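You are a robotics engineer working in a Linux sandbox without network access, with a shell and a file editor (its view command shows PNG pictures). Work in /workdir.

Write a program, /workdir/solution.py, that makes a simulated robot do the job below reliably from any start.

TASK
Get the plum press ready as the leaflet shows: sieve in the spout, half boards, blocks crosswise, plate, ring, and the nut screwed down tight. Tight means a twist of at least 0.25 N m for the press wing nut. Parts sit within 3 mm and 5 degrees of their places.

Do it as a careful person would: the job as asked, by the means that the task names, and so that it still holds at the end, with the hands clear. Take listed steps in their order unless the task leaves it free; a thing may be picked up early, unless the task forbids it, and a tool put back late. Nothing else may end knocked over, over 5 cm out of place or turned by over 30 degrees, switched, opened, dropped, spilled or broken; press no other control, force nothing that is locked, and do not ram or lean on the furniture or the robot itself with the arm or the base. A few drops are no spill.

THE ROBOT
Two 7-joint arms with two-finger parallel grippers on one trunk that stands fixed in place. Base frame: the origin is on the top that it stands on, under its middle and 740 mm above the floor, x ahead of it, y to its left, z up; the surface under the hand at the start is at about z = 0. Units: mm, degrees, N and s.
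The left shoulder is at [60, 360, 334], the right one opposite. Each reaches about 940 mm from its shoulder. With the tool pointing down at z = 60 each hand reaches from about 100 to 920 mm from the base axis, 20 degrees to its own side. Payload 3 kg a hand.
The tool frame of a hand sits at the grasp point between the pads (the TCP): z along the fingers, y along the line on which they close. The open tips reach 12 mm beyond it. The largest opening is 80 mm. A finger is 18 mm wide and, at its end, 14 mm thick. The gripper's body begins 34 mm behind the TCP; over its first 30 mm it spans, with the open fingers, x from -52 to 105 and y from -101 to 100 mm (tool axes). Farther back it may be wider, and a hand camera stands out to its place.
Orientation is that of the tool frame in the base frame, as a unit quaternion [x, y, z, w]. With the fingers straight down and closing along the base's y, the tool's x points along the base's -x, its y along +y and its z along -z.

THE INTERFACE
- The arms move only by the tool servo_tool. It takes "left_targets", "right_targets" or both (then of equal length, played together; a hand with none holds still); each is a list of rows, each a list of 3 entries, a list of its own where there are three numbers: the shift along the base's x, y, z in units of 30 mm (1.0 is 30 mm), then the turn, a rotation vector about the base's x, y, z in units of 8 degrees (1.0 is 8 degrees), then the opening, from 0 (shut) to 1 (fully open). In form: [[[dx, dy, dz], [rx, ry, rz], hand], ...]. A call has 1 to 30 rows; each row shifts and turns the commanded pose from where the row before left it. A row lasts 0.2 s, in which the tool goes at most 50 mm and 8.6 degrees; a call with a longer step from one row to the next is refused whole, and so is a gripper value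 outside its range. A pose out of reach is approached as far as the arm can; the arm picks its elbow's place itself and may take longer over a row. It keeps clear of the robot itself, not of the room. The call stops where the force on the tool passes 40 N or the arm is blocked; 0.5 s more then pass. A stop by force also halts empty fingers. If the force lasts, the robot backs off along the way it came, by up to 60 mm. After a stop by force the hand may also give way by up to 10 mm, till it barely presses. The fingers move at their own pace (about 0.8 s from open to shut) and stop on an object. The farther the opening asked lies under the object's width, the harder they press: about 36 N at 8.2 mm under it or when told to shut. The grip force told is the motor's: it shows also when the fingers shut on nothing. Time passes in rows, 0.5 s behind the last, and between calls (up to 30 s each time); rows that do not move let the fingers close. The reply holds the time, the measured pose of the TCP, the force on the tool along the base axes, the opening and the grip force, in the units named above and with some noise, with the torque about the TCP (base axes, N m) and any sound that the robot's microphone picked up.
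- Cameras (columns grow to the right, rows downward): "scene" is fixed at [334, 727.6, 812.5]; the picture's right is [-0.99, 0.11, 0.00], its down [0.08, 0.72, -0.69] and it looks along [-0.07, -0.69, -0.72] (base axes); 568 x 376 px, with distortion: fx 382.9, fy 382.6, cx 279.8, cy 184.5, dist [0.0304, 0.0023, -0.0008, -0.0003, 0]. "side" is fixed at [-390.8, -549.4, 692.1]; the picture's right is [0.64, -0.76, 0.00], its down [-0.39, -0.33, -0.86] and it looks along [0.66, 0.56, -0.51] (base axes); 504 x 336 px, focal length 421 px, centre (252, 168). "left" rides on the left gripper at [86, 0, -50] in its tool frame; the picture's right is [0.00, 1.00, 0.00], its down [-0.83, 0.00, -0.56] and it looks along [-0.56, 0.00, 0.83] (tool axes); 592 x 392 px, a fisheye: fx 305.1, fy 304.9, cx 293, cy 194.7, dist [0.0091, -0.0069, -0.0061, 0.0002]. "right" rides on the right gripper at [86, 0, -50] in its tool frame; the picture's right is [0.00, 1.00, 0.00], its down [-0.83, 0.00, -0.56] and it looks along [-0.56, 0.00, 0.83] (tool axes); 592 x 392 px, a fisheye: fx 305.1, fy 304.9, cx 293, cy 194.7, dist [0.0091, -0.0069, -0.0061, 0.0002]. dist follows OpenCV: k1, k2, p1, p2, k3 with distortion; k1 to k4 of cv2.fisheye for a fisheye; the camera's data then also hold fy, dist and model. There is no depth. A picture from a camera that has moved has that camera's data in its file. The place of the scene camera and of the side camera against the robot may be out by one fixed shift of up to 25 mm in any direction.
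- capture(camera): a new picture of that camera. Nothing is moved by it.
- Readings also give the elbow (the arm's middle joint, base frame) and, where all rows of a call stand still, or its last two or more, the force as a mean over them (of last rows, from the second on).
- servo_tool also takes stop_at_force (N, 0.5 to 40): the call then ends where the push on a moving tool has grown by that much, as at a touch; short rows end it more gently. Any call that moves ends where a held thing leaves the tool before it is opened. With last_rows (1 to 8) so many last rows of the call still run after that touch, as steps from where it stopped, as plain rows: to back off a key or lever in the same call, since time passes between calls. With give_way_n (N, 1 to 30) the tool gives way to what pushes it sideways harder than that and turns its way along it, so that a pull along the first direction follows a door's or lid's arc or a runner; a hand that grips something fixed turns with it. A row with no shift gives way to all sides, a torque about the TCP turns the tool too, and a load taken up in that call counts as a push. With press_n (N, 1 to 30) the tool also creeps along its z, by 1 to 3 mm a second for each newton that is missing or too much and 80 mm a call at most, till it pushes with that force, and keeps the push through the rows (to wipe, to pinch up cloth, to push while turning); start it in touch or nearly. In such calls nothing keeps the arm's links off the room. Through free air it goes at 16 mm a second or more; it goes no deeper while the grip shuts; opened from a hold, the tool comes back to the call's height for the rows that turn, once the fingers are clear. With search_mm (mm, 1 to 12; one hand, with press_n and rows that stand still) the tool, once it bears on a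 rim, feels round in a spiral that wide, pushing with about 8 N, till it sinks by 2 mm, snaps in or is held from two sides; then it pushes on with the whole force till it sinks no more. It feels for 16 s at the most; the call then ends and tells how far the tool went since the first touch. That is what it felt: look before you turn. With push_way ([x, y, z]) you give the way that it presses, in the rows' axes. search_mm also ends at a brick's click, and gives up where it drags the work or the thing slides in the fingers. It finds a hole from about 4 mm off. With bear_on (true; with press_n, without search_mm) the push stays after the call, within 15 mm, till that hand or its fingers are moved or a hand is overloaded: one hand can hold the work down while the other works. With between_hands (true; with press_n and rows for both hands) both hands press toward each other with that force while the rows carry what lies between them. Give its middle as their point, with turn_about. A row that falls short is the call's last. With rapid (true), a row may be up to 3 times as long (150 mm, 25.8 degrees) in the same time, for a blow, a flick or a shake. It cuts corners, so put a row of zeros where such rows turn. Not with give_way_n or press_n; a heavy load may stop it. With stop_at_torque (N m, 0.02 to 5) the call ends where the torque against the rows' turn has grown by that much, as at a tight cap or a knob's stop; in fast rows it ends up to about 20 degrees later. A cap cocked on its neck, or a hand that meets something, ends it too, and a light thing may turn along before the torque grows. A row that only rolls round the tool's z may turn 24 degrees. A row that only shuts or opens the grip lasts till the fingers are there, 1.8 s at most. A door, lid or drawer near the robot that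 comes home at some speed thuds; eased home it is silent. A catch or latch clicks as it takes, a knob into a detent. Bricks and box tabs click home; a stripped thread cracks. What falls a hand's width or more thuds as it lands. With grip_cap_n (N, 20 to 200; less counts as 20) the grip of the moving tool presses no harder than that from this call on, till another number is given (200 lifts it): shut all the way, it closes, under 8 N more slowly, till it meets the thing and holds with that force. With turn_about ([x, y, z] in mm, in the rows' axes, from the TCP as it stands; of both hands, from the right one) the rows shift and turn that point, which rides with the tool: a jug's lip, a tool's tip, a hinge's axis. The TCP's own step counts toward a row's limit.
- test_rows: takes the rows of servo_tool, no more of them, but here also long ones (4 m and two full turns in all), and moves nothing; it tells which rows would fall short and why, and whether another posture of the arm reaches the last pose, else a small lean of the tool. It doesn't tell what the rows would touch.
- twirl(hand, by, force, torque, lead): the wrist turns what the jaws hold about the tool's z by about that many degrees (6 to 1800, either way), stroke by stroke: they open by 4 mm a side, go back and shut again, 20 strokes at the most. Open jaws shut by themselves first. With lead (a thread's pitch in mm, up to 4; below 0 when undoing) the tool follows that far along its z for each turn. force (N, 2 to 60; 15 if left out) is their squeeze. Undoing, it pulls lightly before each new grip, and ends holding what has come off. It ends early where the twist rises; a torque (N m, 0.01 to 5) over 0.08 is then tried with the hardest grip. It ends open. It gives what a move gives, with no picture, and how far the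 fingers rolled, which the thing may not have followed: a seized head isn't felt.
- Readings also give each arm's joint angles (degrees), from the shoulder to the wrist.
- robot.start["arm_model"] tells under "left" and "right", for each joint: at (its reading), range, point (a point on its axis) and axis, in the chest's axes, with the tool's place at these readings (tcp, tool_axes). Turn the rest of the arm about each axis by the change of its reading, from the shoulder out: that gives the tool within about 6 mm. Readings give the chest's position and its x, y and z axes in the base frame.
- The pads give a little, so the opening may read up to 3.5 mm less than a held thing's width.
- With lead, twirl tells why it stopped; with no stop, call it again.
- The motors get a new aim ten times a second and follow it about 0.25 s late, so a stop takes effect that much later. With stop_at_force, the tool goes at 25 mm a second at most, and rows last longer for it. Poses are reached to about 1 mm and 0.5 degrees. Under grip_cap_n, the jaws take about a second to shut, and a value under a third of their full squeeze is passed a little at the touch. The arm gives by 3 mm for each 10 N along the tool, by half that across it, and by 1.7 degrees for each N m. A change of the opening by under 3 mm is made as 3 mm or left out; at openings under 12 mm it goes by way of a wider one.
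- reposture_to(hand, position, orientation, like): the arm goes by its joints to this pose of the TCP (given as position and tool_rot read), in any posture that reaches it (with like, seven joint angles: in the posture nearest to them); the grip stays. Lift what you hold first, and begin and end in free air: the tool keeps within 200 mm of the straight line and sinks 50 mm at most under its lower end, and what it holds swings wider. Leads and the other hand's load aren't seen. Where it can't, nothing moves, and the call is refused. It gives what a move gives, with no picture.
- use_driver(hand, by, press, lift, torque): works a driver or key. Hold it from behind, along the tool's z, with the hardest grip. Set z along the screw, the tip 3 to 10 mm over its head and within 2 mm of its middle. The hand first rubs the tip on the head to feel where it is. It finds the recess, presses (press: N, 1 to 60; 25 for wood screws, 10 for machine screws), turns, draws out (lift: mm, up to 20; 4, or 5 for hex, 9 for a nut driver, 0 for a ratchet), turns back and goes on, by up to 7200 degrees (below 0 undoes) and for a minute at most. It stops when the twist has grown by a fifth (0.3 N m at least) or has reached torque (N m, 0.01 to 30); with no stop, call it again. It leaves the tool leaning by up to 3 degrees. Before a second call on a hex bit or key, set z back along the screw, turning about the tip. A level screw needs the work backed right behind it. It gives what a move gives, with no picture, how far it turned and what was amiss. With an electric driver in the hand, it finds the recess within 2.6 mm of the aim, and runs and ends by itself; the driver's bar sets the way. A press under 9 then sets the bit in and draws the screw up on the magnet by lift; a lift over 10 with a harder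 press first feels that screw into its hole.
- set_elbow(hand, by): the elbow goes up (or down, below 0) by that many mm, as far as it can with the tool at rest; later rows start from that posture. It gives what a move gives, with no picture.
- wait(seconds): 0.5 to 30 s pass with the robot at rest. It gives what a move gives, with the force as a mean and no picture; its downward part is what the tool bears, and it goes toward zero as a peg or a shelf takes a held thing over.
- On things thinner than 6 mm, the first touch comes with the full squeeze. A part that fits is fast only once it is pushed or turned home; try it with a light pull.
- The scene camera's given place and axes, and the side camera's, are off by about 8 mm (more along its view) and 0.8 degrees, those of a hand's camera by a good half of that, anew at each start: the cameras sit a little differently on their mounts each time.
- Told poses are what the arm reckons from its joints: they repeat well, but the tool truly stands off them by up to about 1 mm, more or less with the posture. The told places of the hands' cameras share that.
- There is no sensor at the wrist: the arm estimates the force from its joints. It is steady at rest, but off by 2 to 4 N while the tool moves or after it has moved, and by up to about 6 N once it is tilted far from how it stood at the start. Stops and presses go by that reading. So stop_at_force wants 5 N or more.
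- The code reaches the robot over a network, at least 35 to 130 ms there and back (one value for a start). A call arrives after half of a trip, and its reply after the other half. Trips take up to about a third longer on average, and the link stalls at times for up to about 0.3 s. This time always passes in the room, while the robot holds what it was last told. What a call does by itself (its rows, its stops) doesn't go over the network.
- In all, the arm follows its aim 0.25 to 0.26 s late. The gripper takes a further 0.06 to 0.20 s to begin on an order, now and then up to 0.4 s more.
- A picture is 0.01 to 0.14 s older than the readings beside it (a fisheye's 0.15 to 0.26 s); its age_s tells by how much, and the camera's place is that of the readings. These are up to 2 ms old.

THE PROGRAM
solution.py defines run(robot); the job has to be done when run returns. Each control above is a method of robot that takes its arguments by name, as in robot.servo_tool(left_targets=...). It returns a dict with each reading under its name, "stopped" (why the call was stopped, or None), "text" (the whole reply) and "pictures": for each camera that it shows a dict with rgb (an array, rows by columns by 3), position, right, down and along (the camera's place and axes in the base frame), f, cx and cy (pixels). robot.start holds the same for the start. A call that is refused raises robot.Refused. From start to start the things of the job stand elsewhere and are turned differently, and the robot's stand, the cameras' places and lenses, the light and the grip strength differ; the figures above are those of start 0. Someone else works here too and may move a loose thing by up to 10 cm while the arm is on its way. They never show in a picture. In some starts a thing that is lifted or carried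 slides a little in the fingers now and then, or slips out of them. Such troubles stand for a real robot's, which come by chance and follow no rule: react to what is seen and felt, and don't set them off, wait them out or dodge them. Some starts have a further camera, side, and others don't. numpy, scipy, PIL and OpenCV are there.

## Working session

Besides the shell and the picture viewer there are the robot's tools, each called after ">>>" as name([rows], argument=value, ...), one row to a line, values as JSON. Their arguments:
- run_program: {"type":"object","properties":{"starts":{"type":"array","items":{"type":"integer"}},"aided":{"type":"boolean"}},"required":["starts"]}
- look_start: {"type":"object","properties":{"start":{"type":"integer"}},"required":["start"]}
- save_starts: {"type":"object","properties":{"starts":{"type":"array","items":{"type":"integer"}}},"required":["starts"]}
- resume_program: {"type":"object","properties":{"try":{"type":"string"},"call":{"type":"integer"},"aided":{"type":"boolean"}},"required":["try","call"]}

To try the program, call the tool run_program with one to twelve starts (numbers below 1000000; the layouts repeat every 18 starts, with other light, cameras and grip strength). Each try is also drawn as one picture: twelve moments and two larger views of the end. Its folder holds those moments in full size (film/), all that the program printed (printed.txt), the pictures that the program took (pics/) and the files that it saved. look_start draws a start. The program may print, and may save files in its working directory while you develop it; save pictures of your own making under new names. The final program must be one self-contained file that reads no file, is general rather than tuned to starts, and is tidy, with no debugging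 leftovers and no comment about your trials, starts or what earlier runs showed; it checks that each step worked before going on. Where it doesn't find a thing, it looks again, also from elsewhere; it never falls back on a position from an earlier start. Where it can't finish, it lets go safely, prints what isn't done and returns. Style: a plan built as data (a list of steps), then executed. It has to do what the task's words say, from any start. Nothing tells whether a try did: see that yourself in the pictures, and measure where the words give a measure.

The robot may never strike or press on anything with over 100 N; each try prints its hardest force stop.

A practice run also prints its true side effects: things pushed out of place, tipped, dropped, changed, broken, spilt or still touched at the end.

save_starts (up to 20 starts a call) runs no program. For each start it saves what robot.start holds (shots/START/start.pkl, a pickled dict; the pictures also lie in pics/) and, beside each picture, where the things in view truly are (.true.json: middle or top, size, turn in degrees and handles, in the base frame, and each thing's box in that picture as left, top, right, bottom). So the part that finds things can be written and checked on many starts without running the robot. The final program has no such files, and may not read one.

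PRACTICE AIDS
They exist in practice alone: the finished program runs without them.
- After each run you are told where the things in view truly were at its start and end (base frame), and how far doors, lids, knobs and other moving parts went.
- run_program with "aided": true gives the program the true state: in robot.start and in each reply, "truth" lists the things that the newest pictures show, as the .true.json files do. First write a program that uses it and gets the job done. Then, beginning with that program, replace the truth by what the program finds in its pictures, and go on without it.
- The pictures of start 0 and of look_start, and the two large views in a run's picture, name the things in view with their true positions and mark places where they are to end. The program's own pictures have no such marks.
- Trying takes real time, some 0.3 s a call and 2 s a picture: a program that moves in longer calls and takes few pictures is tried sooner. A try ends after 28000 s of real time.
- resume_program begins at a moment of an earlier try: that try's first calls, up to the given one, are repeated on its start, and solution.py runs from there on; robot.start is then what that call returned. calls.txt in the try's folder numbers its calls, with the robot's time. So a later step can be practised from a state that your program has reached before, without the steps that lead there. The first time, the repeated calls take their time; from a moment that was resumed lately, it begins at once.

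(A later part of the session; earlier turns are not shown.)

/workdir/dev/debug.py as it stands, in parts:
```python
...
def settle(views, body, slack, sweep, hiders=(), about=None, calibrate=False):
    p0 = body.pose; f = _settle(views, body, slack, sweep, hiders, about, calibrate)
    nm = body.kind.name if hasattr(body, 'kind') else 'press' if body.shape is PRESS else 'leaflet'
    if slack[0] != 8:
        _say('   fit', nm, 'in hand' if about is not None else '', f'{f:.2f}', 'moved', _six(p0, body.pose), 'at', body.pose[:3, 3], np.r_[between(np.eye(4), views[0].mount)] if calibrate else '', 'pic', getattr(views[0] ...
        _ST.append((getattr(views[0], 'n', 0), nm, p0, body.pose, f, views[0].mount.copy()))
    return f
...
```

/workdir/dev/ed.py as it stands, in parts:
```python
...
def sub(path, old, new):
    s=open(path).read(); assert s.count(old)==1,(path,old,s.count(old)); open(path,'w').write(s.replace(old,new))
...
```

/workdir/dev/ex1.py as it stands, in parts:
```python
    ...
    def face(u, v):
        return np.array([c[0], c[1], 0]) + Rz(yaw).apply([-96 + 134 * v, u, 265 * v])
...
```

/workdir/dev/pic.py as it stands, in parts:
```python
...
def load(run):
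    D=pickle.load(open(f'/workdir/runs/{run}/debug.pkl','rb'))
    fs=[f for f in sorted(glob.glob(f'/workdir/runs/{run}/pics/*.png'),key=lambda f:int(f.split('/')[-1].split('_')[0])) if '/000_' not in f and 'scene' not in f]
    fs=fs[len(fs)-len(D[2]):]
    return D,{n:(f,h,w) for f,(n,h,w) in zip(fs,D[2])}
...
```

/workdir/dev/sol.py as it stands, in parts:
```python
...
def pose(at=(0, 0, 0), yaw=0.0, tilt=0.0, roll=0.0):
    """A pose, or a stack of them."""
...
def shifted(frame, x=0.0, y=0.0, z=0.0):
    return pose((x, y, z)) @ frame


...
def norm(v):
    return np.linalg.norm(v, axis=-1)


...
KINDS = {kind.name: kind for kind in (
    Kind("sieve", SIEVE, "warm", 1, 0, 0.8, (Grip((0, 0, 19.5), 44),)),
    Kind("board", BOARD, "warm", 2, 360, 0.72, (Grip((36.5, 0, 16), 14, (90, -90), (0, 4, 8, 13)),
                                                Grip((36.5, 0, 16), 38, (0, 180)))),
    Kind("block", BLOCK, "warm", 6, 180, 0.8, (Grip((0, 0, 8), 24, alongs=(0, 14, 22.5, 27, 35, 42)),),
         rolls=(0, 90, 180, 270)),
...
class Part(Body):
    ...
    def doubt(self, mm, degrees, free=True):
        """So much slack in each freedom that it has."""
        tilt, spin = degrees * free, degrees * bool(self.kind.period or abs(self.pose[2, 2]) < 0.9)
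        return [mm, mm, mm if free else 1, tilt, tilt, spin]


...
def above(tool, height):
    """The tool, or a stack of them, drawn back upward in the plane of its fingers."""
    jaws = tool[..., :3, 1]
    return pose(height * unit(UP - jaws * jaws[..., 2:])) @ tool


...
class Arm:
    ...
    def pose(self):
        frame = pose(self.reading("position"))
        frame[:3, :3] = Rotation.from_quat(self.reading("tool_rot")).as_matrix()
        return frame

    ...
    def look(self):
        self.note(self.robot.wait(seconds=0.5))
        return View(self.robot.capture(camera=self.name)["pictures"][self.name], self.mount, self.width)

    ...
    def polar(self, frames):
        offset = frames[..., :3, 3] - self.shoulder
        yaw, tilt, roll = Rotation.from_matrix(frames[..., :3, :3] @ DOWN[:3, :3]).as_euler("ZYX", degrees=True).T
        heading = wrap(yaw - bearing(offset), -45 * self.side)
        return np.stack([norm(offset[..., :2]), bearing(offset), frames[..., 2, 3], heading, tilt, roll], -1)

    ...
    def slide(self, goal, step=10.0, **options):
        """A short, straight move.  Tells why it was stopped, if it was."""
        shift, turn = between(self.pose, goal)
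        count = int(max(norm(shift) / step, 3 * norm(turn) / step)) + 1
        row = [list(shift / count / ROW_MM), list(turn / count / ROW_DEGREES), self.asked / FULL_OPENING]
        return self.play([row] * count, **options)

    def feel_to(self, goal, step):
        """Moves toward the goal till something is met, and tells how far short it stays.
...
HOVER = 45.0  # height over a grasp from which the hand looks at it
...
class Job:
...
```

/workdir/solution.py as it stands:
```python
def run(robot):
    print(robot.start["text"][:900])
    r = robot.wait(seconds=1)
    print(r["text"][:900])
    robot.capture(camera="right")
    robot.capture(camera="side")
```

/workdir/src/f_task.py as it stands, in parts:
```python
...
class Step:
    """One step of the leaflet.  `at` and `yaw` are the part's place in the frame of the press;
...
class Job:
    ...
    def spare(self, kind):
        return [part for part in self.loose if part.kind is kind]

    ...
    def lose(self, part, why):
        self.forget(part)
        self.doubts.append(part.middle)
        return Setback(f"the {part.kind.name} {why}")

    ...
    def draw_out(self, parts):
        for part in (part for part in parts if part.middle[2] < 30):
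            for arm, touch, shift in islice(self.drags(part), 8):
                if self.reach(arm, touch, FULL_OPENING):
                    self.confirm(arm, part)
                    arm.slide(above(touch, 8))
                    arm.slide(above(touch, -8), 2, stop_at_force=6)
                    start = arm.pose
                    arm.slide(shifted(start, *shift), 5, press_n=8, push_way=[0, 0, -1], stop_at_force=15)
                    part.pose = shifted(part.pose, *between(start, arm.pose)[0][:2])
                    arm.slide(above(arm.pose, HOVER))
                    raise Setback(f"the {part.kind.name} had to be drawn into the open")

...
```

View /workdir/tmp/m173b.png

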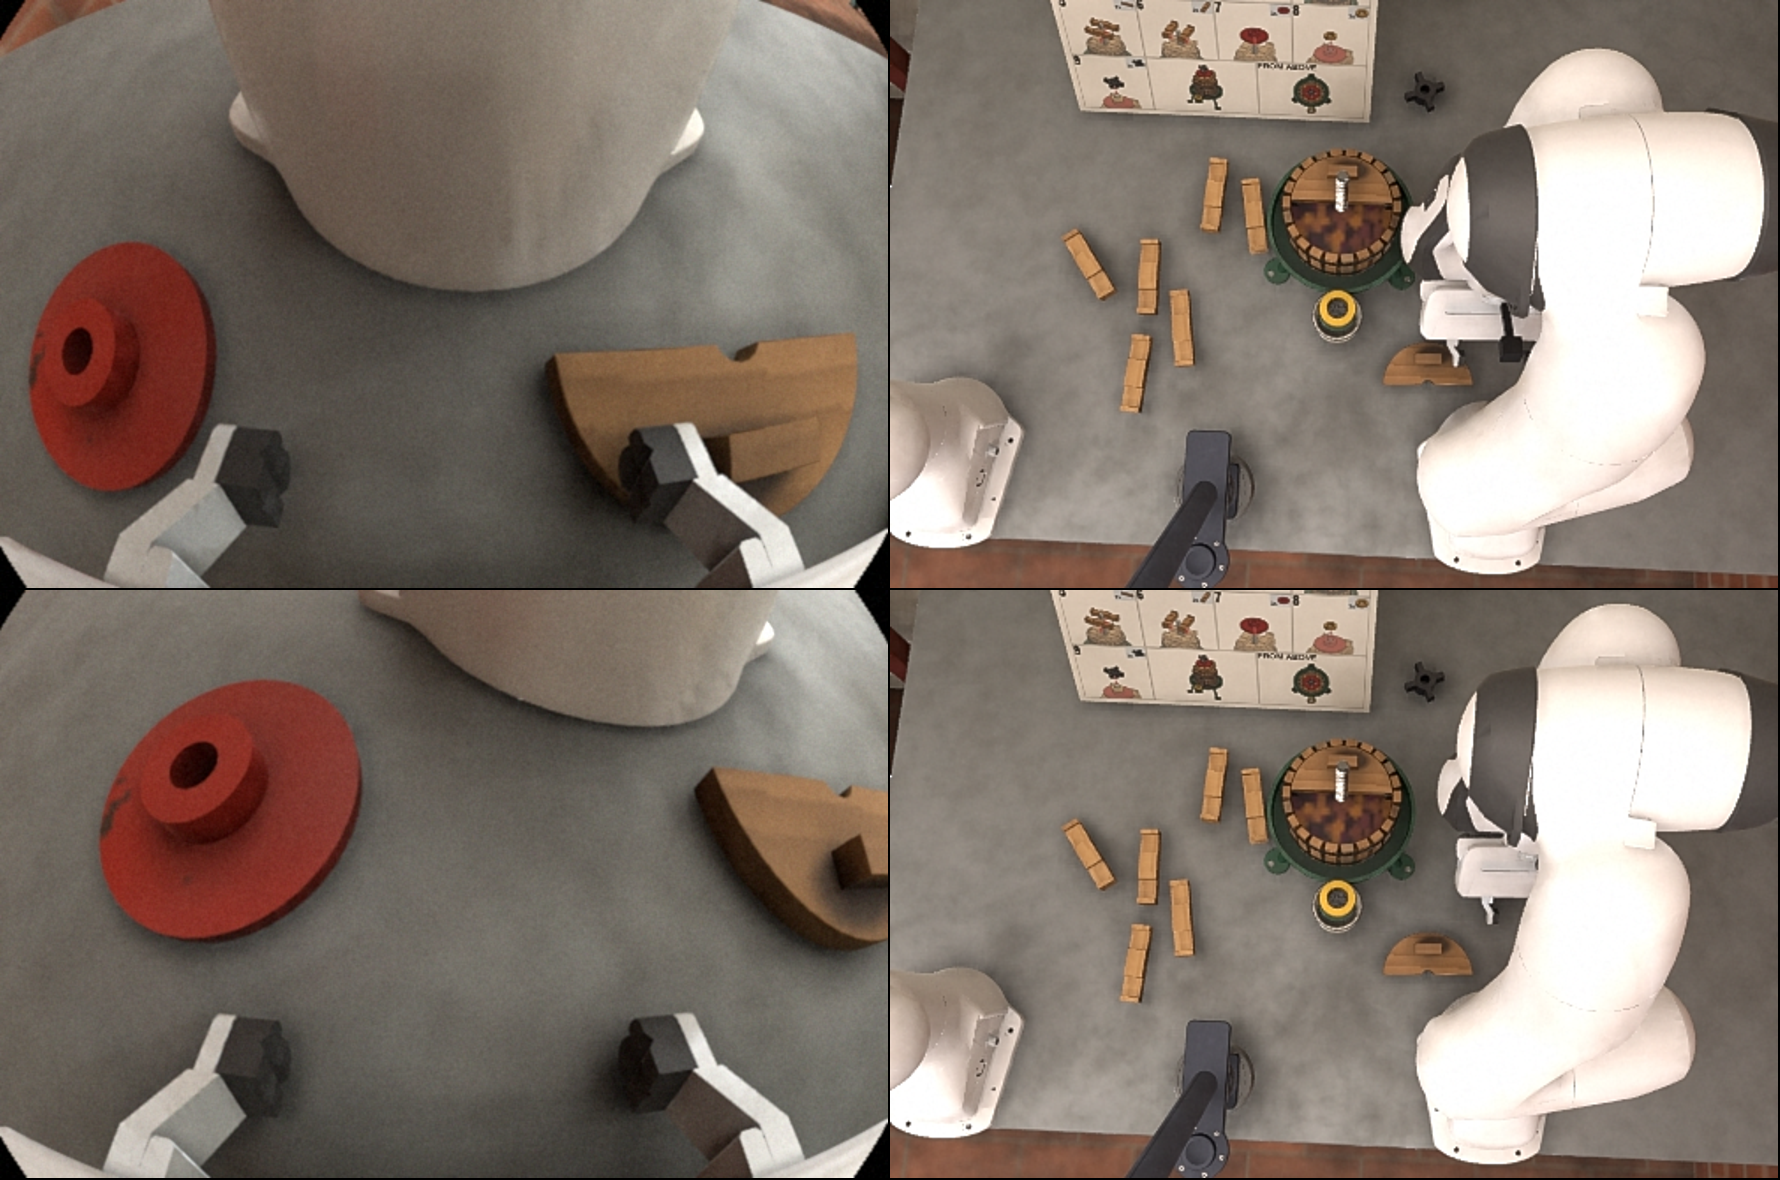

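```bash
cd /workdir && cp tmp/clean_v2.py solution.py && cat src/a_geometry.py | sed -n 95,258p && cat src/b_shapes.py
```

```text
    t(op), b(ottom), u(pright)."""

    def __init__(self, loops, bottom, top, frame=None, show="tbu"):
        self.loops = [np.array(loop, float) for loop in loops]
        self.bottom, self.top, self.show = bottom, top, show
        self.frame = np.eye(4) if frame is None else frame
        self.back = inv(self.frame)
        self.corners = np.vstack(self.loops)
        self.sides = np.vstack([np.roll(loop, -1, 0) - loop for loop in self.loops])
        self.low = np.r_[self.corners.min(0), bottom]
        self.high = np.r_[self.corners.max(0), top]

    def crossings(self, start, way):
        """For rays in the plane: how far along each side is met, and whether it is met."""
        wx, wy = self.corners[:, 0] - start[:, :1], self.corners[:, 1] - start[:, 1:2]
        ex, ey = self.sides.T
        det = way[:, :1] * ey - way[:, 1:2] * ex + 1e-15
        on_side = (wx * way[:, 1:2] - wy * way[:, :1]) / det
        return (wx * ey - wy * ex) / det, (on_side >= 0) & (on_side < 1)

    def hides(self, points, eye):
        points = put(self.back, points)
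        way = put(self.back, eye) - points + 1e-7
        a, b = (self.low - points) / way, (self.high - points) / way
        enter = np.maximum(np.minimum(a, b).max(1) - 1e-6, 0)
        leave = np.minimum(np.maximum(a, b).min(1) + 1e-6, 1)
        hidden = leave > enter
        along, met = self.crossings(points[hidden], way[hidden])
        met &= along > enter[hidden, None]
        hidden[hidden] = (met.sum(1) % 2 == 1) | (met & (along < leave[hidden, None])).any(1)
        return hidden

    def flat_distance(self, xy):
        w = xy[:, None] - self.corners
        share = np.clip(dot(w, self.sides) / (self.sides ** 2).sum(1), 0, 1)
        along, met = self.crossings(xy, np.array([[0.8, 0.6001]]))
        inside = (met & (along > 0)).sum(1) % 2
        return norm(w - share[..., None] * self.sides).min(1) * (1 - 2 * inside)

    def distance(self, points, exact_within):
        """Signed distance; that of the bounding box where this is large anyway."""
        points = put(self.back, points)
        beyond = np.maximum(self.low - points, points - self.high)
        gap = norm(np.maximum(beyond, 0))
        near = gap < exact_within
        both = np.c_[self.flat_distance(points[near, :2]), beyond[near, 2]]
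        gap[near] = norm(np.maximum(both, 0)) + np.minimum(both.max(1), 0)
        return gap

    def edges(self, step):
        """Points on the edges: place, direction and the normals of the two faces."""
        def spread(length):
            count = max(1, round(length / step))
            return (np.arange(count) + 0.5) / count

        rows = []
        for loop in self.loops:
            sides = np.roll(loop, -1, 0) - loop
            way = np.c_[unit(sides), np.zeros(len(loop))]
            out = np.cross(way, UP)
            for i, corner in enumerate(loop):
                for mark, z, face in (("t", self.top, UP), ("b", self.bottom, -UP)):
                    if mark in self.show:
                        rows += [[[*(corner + s * sides[i]), z], way[i], out[i], face]
                                 for s in spread(norm(sides[i]))]
                if "u" in self.show and np.cross(way[i - 1], way[i])[2] > 0:
                    rows += [[[*corner, self.bottom + s * (self.top - self.bottom)], UP, out[i - 1], out[i]]
                             for s in spread(self.top - self.bottom)]
        rows = np.array(rows, float).reshape(-1, 4, 3) @ self.frame[:3, :3].T
        rows[:, 0] += self.frame[:3, 3]
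        return rows


class Tube(Prism):
    def __init__(self, radius, bore, bottom, top, at=(0, 0), show="tbu"):
        count = int(24 + 0.6 * radius)
        loops = [arc(radius, 0, 360, count)[:-1]] + [arc(bore, 360, 0, count)[:-1]] * (bore > 0)
        super().__init__(loops, bottom, top, pose((*at, 0)), show)
        self.radius, self.bore = radius, bore or -FAR

    def flat_distance(self, xy):
        return np.maximum(norm(xy) - self.radius, self.bore - norm(xy))


class Shape:
    """A solid made of prisms, with the points of its outer edges."""

    def __init__(self, prisms, step=3.0):
        self.prisms = prisms
        rows = np.vstack([prism.edges(step) for prism in prisms])
        rounded = dot(rows[:, 2], rows[:, 3]) > 0.9
        keep = np.ones(len(rows), bool)
        for a, b in ((1, 1), (1, -1), (-1, 1)):
            beside = rows[:, 0] + 0.3 * (a * rows[:, 2] + b * rows[:, 3])
            keep &= (self.distance(beside) > 0) | (rounded & (a != b))
        self.points, self.ways, self.face_a, self.face_b = rows[keep].transpose(1, 0, 2)
        self.rounded = rounded[keep]
        self.outline = np.c_[self.points, np.zeros(keep.sum())][::2]  # as balls of no size
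        hull = np.vstack([put(p.frame, np.array(list(product(*zip(p.low, p.high))))) for p in prisms])
        self.low, self.high = hull.min(0), hull.max(0)
        self.middle = (self.low + self.high) / 2

    def distance(self, points, exact_within=FAR):
        return np.min([prism.distance(points, exact_within) for prism in self.prisms], 0)

    def hides(self, points, eye):
        return np.any([prism.hides(points, eye) for prism in self.prisms], 0)

    def lattice(self, margin, step):
        axes = [np.arange(a - margin, b + margin + step, step) for a, b in zip(self.low, self.high)]
        return np.stack(np.meshgrid(*axes, indexing="ij"), -1)

    @cached_property
    def skin(self):
        """Points all over the surface."""
        points = self.lattice(0.5, 2).reshape(-1, 3)
        points = points[np.abs(self.distance(points)) < 1]
        gap = self.distance(points)
        outward = unit(np.stack([self.distance(points + 0.01 * axis) - gap for axis in np.eye(3)], 1))
        return np.vstack([self.points, points - gap[:, None] * outward])

    @cached_property
    def edge_table(self):
        return KDTree(self.points).query(self.lattice(20, 1))[1]

    def nearest_edge(self, points):
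        cells = np.clip(np.round(points - self.low + 20).astype(int), 0, np.array(self.edge_table.shape) - 1)
        return self.edge_table[tuple(np.moveaxis(cells, -1, 0))]

    def visible(self, eye):
        """Indices of the edge points that show from the eye."""
        to_eye = unit(eye - self.points)
        a, b = dot(to_eye, self.face_a), dot(to_eye, self.face_b)
        facing = np.where(self.rounded, a * b < 0, np.maximum(a, b) > 0)
        index = np.flatnonzero(facing & (np.abs(dot(to_eye, self.ways)) < 0.93))
        return index[~self.hides((self.points + 0.3 * (self.face_a + self.face_b))[index], eye)]


@dataclass(eq=False)
class Body:
    shape: Shape
    pose: np.ndarray

    @property
    def middle(self):
        return put(self.pose, self.shape.middle)

    @property
    def points(self):
        return put(self.pose, self.shape.points)

    def hides(self, points, eye):
        back = inv(self.pose)
        return self.shape.hides(put(back, points), put(back, eye))

    def distance(self, points, radius=0.0):
        """The gaps between balls of this radius and the body; the wider ones are told short."""
        points = put(inv(self.pose), points)
        gap = norm(np.maximum(np.maximum(self.shape.low - points, points - self.shape.high), 0))
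        near = gap < FAR + radius
        gap[near] = self.shape.distance(points[near], 30 + np.broadcast_to(radius, len(points))[near])
        return gap - radius


# ---------------------------------------------------------------- the things

SPOUT, SPOUT_TOP, RIM, PLUMS, SPINDLE_TOP = -116.8, 102.0, 174.3, 164.0, 280.6

STAVES = Prism([rect(62, 70.8, -7.15, 7.15, 90 + k * 360 / 22) for k in range(22)], 160, RIM, show="t")
PRESS = Shape([  # the spindle is the z axis, the spout lies toward -x
    STAVES,
    Tube(72.5, 62, 90, RIM - 8, show=""),
    Tube(62, 0, 90, PLUMS, show=""),
    Prism([rect(52, 62, -1.5, 1.5, yaw) for yaw in (90, -90)], PLUMS, RIM, show=""),
    Tube(95.6, 90.5, 80, SPOUT_TOP, show="t"),
    Tube(91, 0, 78, 90, show=""),
    Tube(24, 19.2, 65, SPOUT_TOP, (SPOUT, 0), "tu"),
    Tube(34, 0, 0, 52, (SPOUT, 0), ""),
    Tube(7, 0, PLUMS, SPINDLE_TOP - 3, show="tu"),
    Tube(4, 0, SPINDLE_TOP - 3, SPINDLE_TOP, show=""),
    *[Prism([[(78, 80), (78, 60), (98, 12), (98, 0), (129, 0), (129, 16), (116, 20), (96, 80)]],
            -15, 15, pose(yaw=yaw, roll=90), "") for yaw in (0, 120, -120)],
])
LEAFLET = Shape([Prism([[(0, 0), (193, 0), (134, 265)]], -210, 210, pose(roll=90))], 12)
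MAST = Shape([
    Tube(47, 0, 0, 85),
    Prism([rect(-85, 75, -29, 29)], 85, 108),
    Prism([rect(-20, 20, -20, 20)], 0, 800, pose((-10, 0, 100), tilt=-10)),
], 30)
WALLS = Shape([Prism([rect(470, 500, -800, 800), rect(-600, 460, -800, -770)], 0, 1200)], 200)  # from the press
ARM_FOOT = Shape([Tube(72, 0, 0, 420), Prism([rect(-150, 40, -98, 98)], 0, 20)], 30)

SIEVE = Shape([Tube(22, 14, 18, 29), Tube(15.7, 0, 0, 18, show="bu")], 2)
BOARD = Shape([
    Prism([np.vstack([arc(60, -87.1, 87.1, 40), arc(9, 70.5, -70.5, 7)])], 0, 14),
    Prism([rect(30, 43, -18, 18)], 14, 28),
])
BLOCK = Shape([Prism([[(-52, 0), (52, 0), (52, 22), (46, 22), (46, 17), (18, 17), (18, 22),
                       (-18, 22), (-18, 17), (-46, 17), (-46, 22), (-52, 22)]], -12, 12, pose(roll=90))])
PLATE = Shape([Tube(45, 8, 0, 7), Tube(18, 8, 7, 21)])
RING = Shape([Tube(17, 8.5, 0, 9)], 2)
NUT = Shape([Tube(15, 7.5, 0, 24), Prism([rect(13.5, 29, -4.75, 4.75, 90 * k) for k in range(4)], 8, 23)], 2)


@dataclass(frozen=True)
class Grip:
    """A way to take a part, in its frame: the jaws close across one of the `headings` at `spot`,
    where the lowest corner of the fingers comes to lie, or `along` further toward the heading."""
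    spot: tuple
    width: float
    headings: tuple = (0,)
    alongs: tuple = (0,)
    tilts: tuple = (0, 10, 20, 30, 38, 45, 52, -15, -30)


@dataclass(frozen=True)
class Kind:
    name: str
    shape: Shape
    colour: str
    count: int
    period: int  # the turn about its own z after which it looks the same; 0 if it is round
    sharp: float  # the share of its edges that a picture shows at the least
    grips: tuple
    rolls: tuple = (0, 180)  # the turns about its own x after which it looks much the same from above


KINDS = {kind.name: kind for kind in (
    Kind("sieve", SIEVE, "warm", 1, 0, 0.8, (Grip((0, 0, 19.5), 44),)),
    Kind("board", BOARD, "warm", 2, 360, 0.72, (Grip((36.5, 0, 16), 14, (90, -90), (0, 4, 8, 13)),
                                                Grip((36.5, 0, 16), 38, (0, 180)))),
    Kind("block", BLOCK, "warm", 6, 180, 0.8, (Grip((0, 0, 8), 24, alongs=(0, 14, 22.5, 27, 35, 42)),),
         rolls=(0, 90, 180, 270)),
    Kind("plate", PLATE, "red", 1, 0, 0.72, (Grip((0, 0, 8.5), 36),)),
    Kind("ring", RING, "warm", 1, 0, 0.58, (Grip((0, 0, 1.5), 34, tilts=(0, 10, 20, 30, 40, -15)),), rolls=(0,)),
    Kind("nut", NUT, "dark", 1, 90, 0.58, (Grip((0, 0, 5), 58),)),
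)}


@dataclass(eq=False)
class Part(Body):
    kind: Kind

    def at(self, frame):
        return Part(self.shape, frame, self.kind)

    @property
    def flat(self):
        """Whether it lies with a face on the table."""
        return np.abs(self.pose[2, :3]).max() > 0.9999 and self.middle[2] < 60

    @property
    def upright(self):
        return self.pose[2, 2] > 0.99

    def rolled(self, angle):
        middle = self.shape.middle
        return self.pose @ pose(middle, roll=angle) @ pose(-middle)

    def doubt(self, mm, degrees, free=True):
        """So much slack in each freedom that it has."""
        tilt, spin = degrees * free, degrees * bool(self.kind.period or abs(self.pose[2, 2]) < 0.9)
        return [mm, mm, mm if free else 1, tilt, tilt, spin]


# The gripper, in its tool frame.
DOWN = pose(tilt=180)
CAMERA = pose((86, 0, -50), yaw=90, roll=-34.24)


@lru_cache(maxsize=None)
def gripper(opening):
    w = opening / 2
    finger = [(w, 12), (w, -7), (w + 10, -22), (w + 10, -35), (w + 26, -35), (w + 26, -24), (w + 14, -6), (w + 14, 12)]
    return Shape([
        *[Prism([finger], -9, 9, pose(yaw=yaw, roll=90)) for yaw in (90, -90)],
        Prism([[(-19, -34), (-26, -100), (26, -100), (19, -34)]], -101, 101, pose(roll=90)),
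    ], 4)


FITTINGS = [Prism([rect(-52, -20, -18, 18)], -79, -44), Prism([rect(-12.5, 12.5, -12.5, 12.5)], -29, -4, CAMERA)]


@lru_cache(maxsize=None)
def hand(opening):
    """The gripper with its camera and wrist, as the other hand has to go round it."""
    return Shape([*gripper(opening).prisms, *FITTINGS, Prism([rect(20, 100, -10, 10)], -76, -54),
                  Prism([rect(-32, 32, -102, 102)], -150, -100), Tube(50, 0, -290, -150)], 20)


def ball_line(a, b, radius, count):
    return np.c_[np.linspace(a, b, count), np.full(count, radius)]


HAND_BALLS = np.vstack([
    *[np.c_[shape.points, np.zeros(len(shape.points))] for shape in (gripper(40), Shape(FITTINGS, 6))],
    ball_line((0, -82, -53), (0, 82, -53), 19, 15), ball_line((0, -76, -80), (0, 76, -80), 25, 11),
    ball_line((0, -70, -118), (0, 70, -118), 32, 8), ball_line((0, 0, -150), (0, 0, -230), 48, 4),
    ball_line((-36, 0, -60), (-36, 0, -64), 16, 2), ball_line((20, 0, -66), (95, 0, -64), 10, 9),
])


def hand_balls(opening):
    """The hand with its camera and wrist as rows of x, y, z and radius; a stack of them for many openings."""
    x, y, z, _ = HAND_BALLS.T
    spread = np.outer(np.sign(y) * (np.abs(x) < 10) * (z > -33.5), [0, 1, 0, 0])
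    return HAND_BALLS + np.multiply.outer((opening - 40) / 2, spread)
```

```bash
cd /workdir && cat src/e_holds.py && cat dev/ed.py && cat dev/dryall.sh && ls dev && sed -n 1,60p dev/shove.py
```

```text
# ---------------------------------------------------------------- holds
# A hold is a pose of the tool in the frame of a part.  Holds come in sets: poses, widths and costs.

HOVER = 45.0  # height over a grasp from which the hand looks at it
ROOM_TO_TAKE, ROOM_TO_LEAVE = 13.0, 7.0  # how much wider than the part the jaws open
DETOUR = 14.0  # the cost of setting a part down to take it anew
STAND_OFF = 60.0  # how far apart the hands wait before and after a handover
ALLOWED_MM, ALLOWED_DEGREES = 3.0, 5.0  # how far a part may sit from its place
SLIPS = sorted({  # the ways in which a part may have slid between the pads, least first
    *product((-3, 0, 3), (0,), (-3, 0, 3), (0,), (-4, 0, 4), (0,)),
    *product(range(-18, 19, 6), (0,), (-6, 0, 6), (0,), range(-45, 46, 9), (0,)),
    *[(0, 0, 0, roll, 0, 0) for roll in (7, -7, 14, -14)],
}, key=norm)


@dataclass
class Grasp:
    arm: Arm
    part: Part
    hold: np.ndarray
    width: float
    cost: float

    def tool(self, height=0.0):
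        return above(self.part.pose @ self.hold, height)


def turns(kind):
    """The turns that leave a part looking the same."""
    return [pose(yaw=yaw) for yaw in range(0, 360, kind.period or 15)]


def fingers_at(spot, heading, tilt, roll=0):
    """The pose of a hand that has the lowest edge of its fingers at the spot;
    with a roll, the lowest corner of its wide open fingers."""
    corner = np.stack(np.broadcast_arrays(-9 * np.sign(tilt), -(FULL_OPENING / 2 + 14) * np.sign(roll), 12), -1)
    return pose(spot, heading, tilt, roll) @ DOWN @ pose(-corner)


def as_set(shape, rows):
    """The set of those holds in which the camera sees the part well: not too near, nor from a block's end."""
    eyes = np.reshape([put(hold, CAMERA[:3, 3]) for hold, _, _ in rows], (-1, 3))
    end_on = (shape is BLOCK) & (norm((eyes - shape.middle)[:, 1:]) < 30)
    rows = list(compress(rows, (shape.distance(eyes) > 25) & ~end_on))
    holds, widths, costs = (np.array([row[column] for row in rows]) for column in range(3))
    return holds.reshape(-1, 4, 4), widths, costs


@lru_cache(maxsize=None)
def planned_holds(kind):
    """The holds in which a part is put in its place."""
    return as_set(kind.shape, [
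        (spin @ pose(grip.spot, heading) @ fingers_at((along, 0, 0), 0, tilt),
         grip.width, abs(tilt) / 50 + (along / 25) ** 2)
        for grip in kind.grips
        for heading, along, tilt, spin in product(grip.headings, grip.alongs, grip.tilts, turns(kind))])


def leaves(part, tools, openings):
    """The least gap to the part and to the table as the open hand rises from each of these poses."""
    stages = [carried(above(tools, height), hand_balls(openings)) for height in (0, 8, 16, 30)]
    return np.min([(stages[0][..., 2] - stages[0][..., 3]).min(1), *[clearance(balls, [part]) for balls in stages]], 0)


def sets_down(part, holds, widths):
    """Whether the part can be stood upright on the table in each of these holds."""
    return (holds[:, 2, 2] < -0.4) & (leaves(part.at(pose()), holds, widths + ROOM_TO_LEAVE) > -0.5)


def pinches(part, dice, count=60000):
    """Makeshift holds from above on a part that lies anyhow: the jaws close along one of its axes,
    or a little more level than that, and both pads bear on it well within their edges."""
    skin = put(part.pose, part.shape.skin)
    axes = np.array([sign * axis for spin in turns(part.kind)
                     for axis in (part.pose @ spin)[:3, :3].T for sign in (1, -1)])
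    jaws = dice.choice(axes[np.abs(axes[:, 2]) < 0.65], count)
    slope = np.degrees(np.arcsin(jaws[:, 2]))
    askew = np.sign(slope) * np.minimum(np.abs(slope), dice.choice([0, 7, 14], count))
    tools = pose(dice.choice(skin, count) + dice.normal(0, 4, (count, 3)), bearing(jaws) - 90, 0, slope - askew)

    def pinch(tool, skew):
        x, y, z = put(inv(tool), skin).T
        inward = np.minimum(9 - np.abs(x), 9.5 - np.abs(z - 2.5))
        pad, core = y[inward > 0], y[inward > 3]
        if not core.size or not max(np.ptp(pad) - 0.7, 5) < np.ptp(core) < FULL_OPENING - ROOM_TO_TAKE:
            return None
        tool = tool @ pose((0, (pad.min() + pad.max()) / 2, 0))
        if put(tool, hand_balls(np.ptp(pad) + ROOM_TO_TAKE)[:, :3])[:, 2].min() < 1.5:
            return None
        borne = min(np.sum(pad < pad.min() + 1), np.sum(pad > pad.max() - 1))
        lever = np.hypot(x.mean(), z.mean())
        return inv(part.pose) @ tool, np.ptp(pad), 30 / (borne + 3) + abs(skew) / 7 + (lever / 25) ** 2

    rows = filter(None, map(pinch, tools @ pose(tilt=dice.uniform(-35, 55, count)) @ DOWN, askew))
    holds, widths, costs = as_set(part.shape, list(islice(rows, 400)))
    keep = leaves(part, part.pose @ holds, widths + ROOM_TO_TAKE) > 1.5
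    return holds[keep], widths[keep], (costs + DETOUR * (2 - sets_down(part, holds, widths)))[keep]


def takeovers(load, width):
    """The planned holds in which a second hand can take the load from the first, best first."""
    holds, widths, costs = planned_holds(load.kind)
    giver = [Body(hand(round(width + room)), behind(inv(load.pose), back))
             for room, back in ((0, 0), (ROOM_TO_LEAVE + 1, 0), (ROOM_TO_LEAVE + 1, 20))]
    gaps = np.min([clearance(carried(behind(holds, back), hand_balls(widths + room)), giver)
                   for room, back in ((0, 0), (ROOM_TO_TAKE, 0), (ROOM_TO_TAKE, 20), (ROOM_TO_TAKE, 45))], 0)
    costs = costs + 40 / np.maximum(gaps, 1)
    best = [i for i in np.argsort(costs) if gaps[i] > 4][:16]
    return holds[best], widths[best], costs[best]


def leads_on(grasp):
    """Whether the part can be set down upright or handed over after this grasp."""
    return (sets_down(grasp.part, grasp.hold[None], grasp.width)[0]
            or len(takeovers(grasp.part.at(inv(grasp.hold)), grasp.width)[0]) > 2)


def touches_on(part, dice):
    """Many poses in which a finger of the open hand bears on the top of the part, and how askew each is."""
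    share, heading, tilt, roll = dice.uniform([-1, 0, -33, -42], [1, 360, 55, 42], (12000, 4)).T
    size, points = part.shape.high - part.shape.low, part.points
    spots = points.mean(0) + np.outer(share, part.pose[:3, size.argmax()] * (size.max() / 2 - 16))
    spots[:, 2] = [points[norm((points - spot)[:, :2]) < 19, 2].max(initial=0) for spot in spots]
    return fingers_at(spots, heading, tilt, roll), np.abs(np.abs(roll) - 10) / 30 + 2 * np.abs(share)


def cost_of(arm, tools, openings, bodies, distances, least, away=above):
    """How cramped and awkward it is to come to each pose from these distances (inf: it can't be done)."""
    tools = np.reshape(tools, (-1, 4, 4))
    openings = np.broadcast_to(openings, len(tools))
    costs = np.where(tools[:, 2, 2] < (-0.4 if away is above else 0.5), 0, np.inf)
    for distance, first in product(distances, range(0, len(tools), 500)):
        live = first + np.flatnonzero(np.isfinite(costs[first:first + 500]))
        if len(live):
            gap, strain = arm.judge(away(tools[live], distance), openings[live], bodies)
            cramp = np.where(gap > least, 8 * (least + 0.3) / (np.maximum(gap, least) + 0.3), np.inf)
            costs[live] += (strain + cramp) / (1 + 2 * (distance > 0))
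    return costs


def cheapest(costs, count):
    return [i for i in np.argsort(costs)[:count] if np.isfinite(costs[i])]


def gaps_on_way(part, shift, bodies):
    """The part's gaps to the bodies at even steps of a straight move."""
    poses = np.array([shifted(part.pose, *share * shift) for share in np.linspace(0, 1, 2 + int(norm(shift) / 10))])
    return clearance(carried(poses, part.shape.outline), bodies)


def error_of(part, goal):
    """How far the part is from the goal, as a share of what is allowed."""
    off = inv(goal) @ part.pose
    lean = np.degrees(np.arccos(np.clip(off[2, 2], -1, 1)))
    period = part.kind.period
    spin = abs(wrap(bearing(off[:, 0]) * 360 / period) * period / 360) if period else 0
    distance = norm(put(off, part.shape.middle * (UP if period < 360 else 1)) - part.shape.middle)
    return max(distance / ALLOWED_MM, np.hypot(lean, spin) / ALLOWED_DEGREES)


A,B,C,D,H,E,G='src/a_geometry.py','src/b_shapes.py','src/c_vision.py','src/d_motion.py','src/e_holds.py','src/f_task.py','dev/debug.py'
def sub(path, old, new):
    s=open(path).read(); assert s.count(old)==1,(path,old,s.count(old)); open(path,'w').write(s.replace(old,new))
def cut(path, a, b, new):
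    s=open(path).read(); assert s.count(a)==1,(a,s.count(a)); i=s.index(a); j=s.index(b,i); open(path,'w').write(s[:i]+new+s[j:])
cd /workdir; python dev/build.py; export OMP_NUM_THREADS=1 OPENBLAS_NUM_THREADS=1; (python dev/dry.py 0 1 2 3 4 5 6 7 8 > tmp/d1.txt 2>&1 & python dev/dry.py 9 10 11 12 13 14 15 16 17 > tmp/d2.txt 2>&1; wait); cat tmp/d1.txt tmp/d2.txt
base.py
build.py
cam.py
debug.py
dims.py
dims2.py
drops.py
dry.py
dryall.sh
ed.py
edge.py
ev.sh
ex1.py
ex2.py
ex3.py
ex4.py
ex5.py
exp_drag.py
exp_drops.py
exp_drops2.py
exp_probe.py
exp_stress.py
exp_tight.py
kin.py
logs.py
mont.py
pic.py
press_tab.py
resume.py
shove.py
sol.py
stats.py
tipped.py
v1.py
v2.py
v3.py
import sys; sys.path.insert(0,'/workdir/dev')
from dry import *
seed,n=int(sys.argv[1]),int(sys.argv[2])
for c in range(seed,seed+n):
    rng=np.random.default_rng(c); k=rng.integers(18); r,J=world(k)
    part=J.loose[rng.integers(12)]; steps=[s for s in PLAN if s.kind]
    i=max(j for j,s in enumerate(steps) if s.kind==part.kind.name); p0=part.pose
    while True:
        a=rng.uniform(0,360); part.pose=pose(p0[:3,3]+put(pose(yaw=a),np.array([rng.uniform(40,100),0,0])),bearing(p0[:,0])+rng.uniform(-30,30))
        if all(b.distance(put(part.pose,part.shape.points)).min()>2 for b in J.bodies(part)): break
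    for s in steps[:i]:
        q=[p for p in J.loose if p.kind.name==s.kind and p is not part][0]; J.loose.remove(q); q.pose=J.press.pose@pose(s.at,s.yaw); J.placed.append(q)
    m=part.middle[:2]; t0=time.time(); ok,out=play(r,J,steps[i:i+1])
    print(c,k,'OK' if ok else 'FAIL',part.kind.name,m.round(),round(time.time()-t0),' | '.join(out),flush=True)
```

```bash
cd /workdir && python - <<'E'
exec(open('dev/ed.py').read())
sub(H,'''    """Many poses in which a finger of the open hand bears on the top of the part, and how askew each is."""
    share, heading, tilt, roll = dice.uniform([-1, 0, -33, -42], [1, 360, 55, 42], (12000, 4)).T
    size, points = part.shape.high - part.shape.low, part.points
    spots = points.mean(0) + np.outer(share, part.pose[:3, size.argmax()] * (size.max() / 2 - 16))
''','''    """Many poses in which a finger of the open hand bears on the top of the part, and how askew each is.
    A part that lies flat is touched on its highest face."""
    share, heading, tilt, roll = dice.uniform([-1, 0, -33, -42], [1, 360, 55, 42], (12000, 4)).T
    points, way = part.points, part.pose[:3, np.argmax(part.shape.high - part.shape.low)]
    top = points[points[:, 2] > points[:, 2].max() - 2] if part.flat else points
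    spots = top.mean(0) + np.outer(share, 0.35 * np.ptp(top @ way) * way)
''')
sub(E,'''                    arm.slide(above(touch, -8), 2, stop_at_force=6)
''','''                    if arm.feel_to(above(touch, -16), 2) < 2.5:
                        arm.slide(above(touch, HOVER))
                        raise self.lose(part, "was not felt under the fingertip")
''')
E
cat dev/exp_drag.py; cat dev/build.py; cat dev/exp_stress.py | head -30; python - <<'E'
import json
print(json.dumps(json.load(open('/workdir/shots/0/pics/000_scene.true.json')) if 0 else '',indent=0))
import glob
f=glob.glob('/workdir/shots/0/**/*.true.json',recursive=True); print(f); print(open(f[0]).read()[:600])
E
```

```text
def EXPERIMENT(job, step):
    def near(name, xy): return min((p for p in job.loose if p.kind.name == name), key=lambda p: norm(p.middle[:2] - xy))
    for name, xy, spot, head, tilt, way, side in (("block", (354, 246), (0, 0, 22), 40, 30, (40, 0), 0), ("block", (224, 303), (32, 0, 17), 50, 25, (0, 50), 0), ("board", (169, -170), (15, 25, 14), 30, 20, (30, -30), 1), ("plate", (230, -385), (0, 11, 21), 0, 20, (30, -30), 1)):
        arm, part = job.arms[side], near(name, xy)
        tool = pose(tilt=tilt) @ DOWN
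        tool[:3, 3] = -put(tool, np.array([-9.0, 0, 12]))
        tool = pose(put(part.pose, np.array(spot)), head) @ tool
        job.move(arm, shifted(tool, z=45), 0.0)
        arm.slide(shifted(tool, z=4))
        p0 = part.pose
        arm.slide(shifted(tool, z=-3), 2, stop_at_force=6)
        arm.slide(shifted(arm.pose, *way), 5, press_n=8, push_way=[0, 0, -1])
        print(name, arm.pose[:3, 3] - tool[:3, 3], arm.reading('wrist_force'), arm.readings['stopped'])
        arm.slide(shifted(arm.pose, z=60))
        part.pose = shifted(part.pose, *way)
        print('  ', settle([arm.look()], part, [9, 9, 0, 0, 0, 20], 20), _six(p0, part.pose))
import glob,sys
out=sys.argv[1] if len(sys.argv)>1 else '/workdir/dev/sol.py'
open(out,'w').write(''.join(open(f).read() for f in sorted(glob.glob('/workdir/src/*.py'))+sys.argv[2:]))

# ---- stress test: carried parts are let go at random moments, as if they slipped
_rng = np.random.default_rng()
_play = Arm.play
_P = {'sieve': .3, 'board': .4, 'block': .4, 'plate': .3, 'ring': .25, 'nut': .25}
_DROPPED = []
def _play2(arm, rows, **o):
    job = _J[0]
    if arm.load and len(rows) > 8 and not o and job.todo[0] not in _DROPPED and arm.pose[2, 3] < 150:
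        _DROPPED.append(job.todo[0])
        if _rng.random() < _P[arm.load.kind.name]:
            at = max(1, int(len(rows) * _rng.uniform(0.15, 1)))
            load, arm.load = arm.load, None
            still = [[0, 0, 0], [0, 0, 0], 0]
            _play(arm, rows[:at] + [[r[0], r[1], min(1, (arm.width + 25) / 80)] for r in (rows[at:] + [still] * 2)[:2]] + [still[:2] + [min(1, (arm.width + 25) / 80)]] * 2)
            _say('DROPPED', load.kind.name, (arm.pose @ load.pose)[:3, 3] - job.press.pose[:3, 3])
            arm.load = load
            return _play(arm, [still] * 6)
    return _play(arm, rows, **o)
Arm.play = _play2
PLAN = [s for s in PLAN if s.action != 'tighten']
""
['/workdir/shots/0/pics/000_side.true.json', '/workdir/shots/0/pics/000_scene.true.json', '/workdir/shots/0/pics/000_right.true.json', '/workdir/shots/0/pics/000_left.true.json']
{"time_s": 0.0, "things": [{"name": "half board", "centre": [169.0, -170.0, 14.0], "size": [121.0, 57.0, 28.0], "yaw": -71.0, "tilt": 0, "foot_top_z": [0.0, 28.0], "box": [261, 267, 315, 298]}, {"name": "half board", "centre": [388.0, -116.0, 14.0], "size": [121.0, 57.0, 28.0], "yaw": -73.0, "tilt": 0, "foot_top_z": [0.0, 28.0]}, {"name": "notched block", "centre": [140.0, 132.0, 11.0], "size": [104.0, 24.0, 22.0], "yaw": 33.0, "tilt": 0, "foot_top_z": [0.0, 22.0], "box": [179, 212, 198, 237]}, {"name": "notched block", "centre": [231.0, 238.0, 11.0], "size": [104.0, 24.0, 22.0], "yaw": 0.0, "
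```

```bash
cd /workdir && cat > dev/exp_drag2.py <<'E'

# ---- drag test: every kind is drawn once or twice, in random postures
_rng = np.random.default_rng()
_to = touches_on
def touches_on(part, dice):
    t, c = _to(part, dice)
    return t, c + 6 * _rng.random(len(c)) * (_rng.random() < 0.7)
_NAMES = dict(board='half board', block='notched block', plate='pressure plate', ring='thrust ring', sieve='juice sieve', nut='press wing nut')
def _true(job, arm, part):
    arm.look(); c = [np.array(e['centre']) for e in _TR[-1][1] if e['name'] == _NAMES[part.kind.name]]
    e = [e for e in _TR[-1][1] if e['name'] == _NAMES[part.kind.name]]
    if not c: return None
    i = np.argmin([norm(x - part.middle) for x in c]); return c[i], e[i]['yaw'], e[i]['tilt']
def _exp(job, step):
    parts = [p for p in job.loose if p.kind.name != 'block'] + job.spare(KINDS['block'])[:2]
    for part in parts:
        p0 = part.middle
        try: job.draw_out([part]); print(part.kind.name, 'no drag'); continue
        except Setback as s: why = str(s)
        arm = [a for a in job.arms if not a.aside][0]
        t = _true(job, arm, part)
        print(part.kind.name, why[-14:], 'tilt/roll', arm.polar(arm.pose)[4:].round(), 'shift', round(norm(part.middle - p0)), 'miss', t and ((t[0] - part.middle)[:2].round(), t[2]))
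        if t and part in job.loose: part.pose = shifted(part.pose, *(t[0] - part.middle)[:2]); settle([arm.look()], part, part.doubt(3, 15, False), 15)
Job.experiment = _exp
PLAN = [PLAN[0], Step('experiment', 'experiment'), *PLAN[1:]]
_fit = Job.fit_part
def _stop(job, step): raise _Quit
Job.fit_part = _stop
E
python dev/build.py solution.py dev/debug.py dev/exp_drag2.py && python -c "import ast;ast.parse(open('solution.py').read())"
```

```text
(no output)
```

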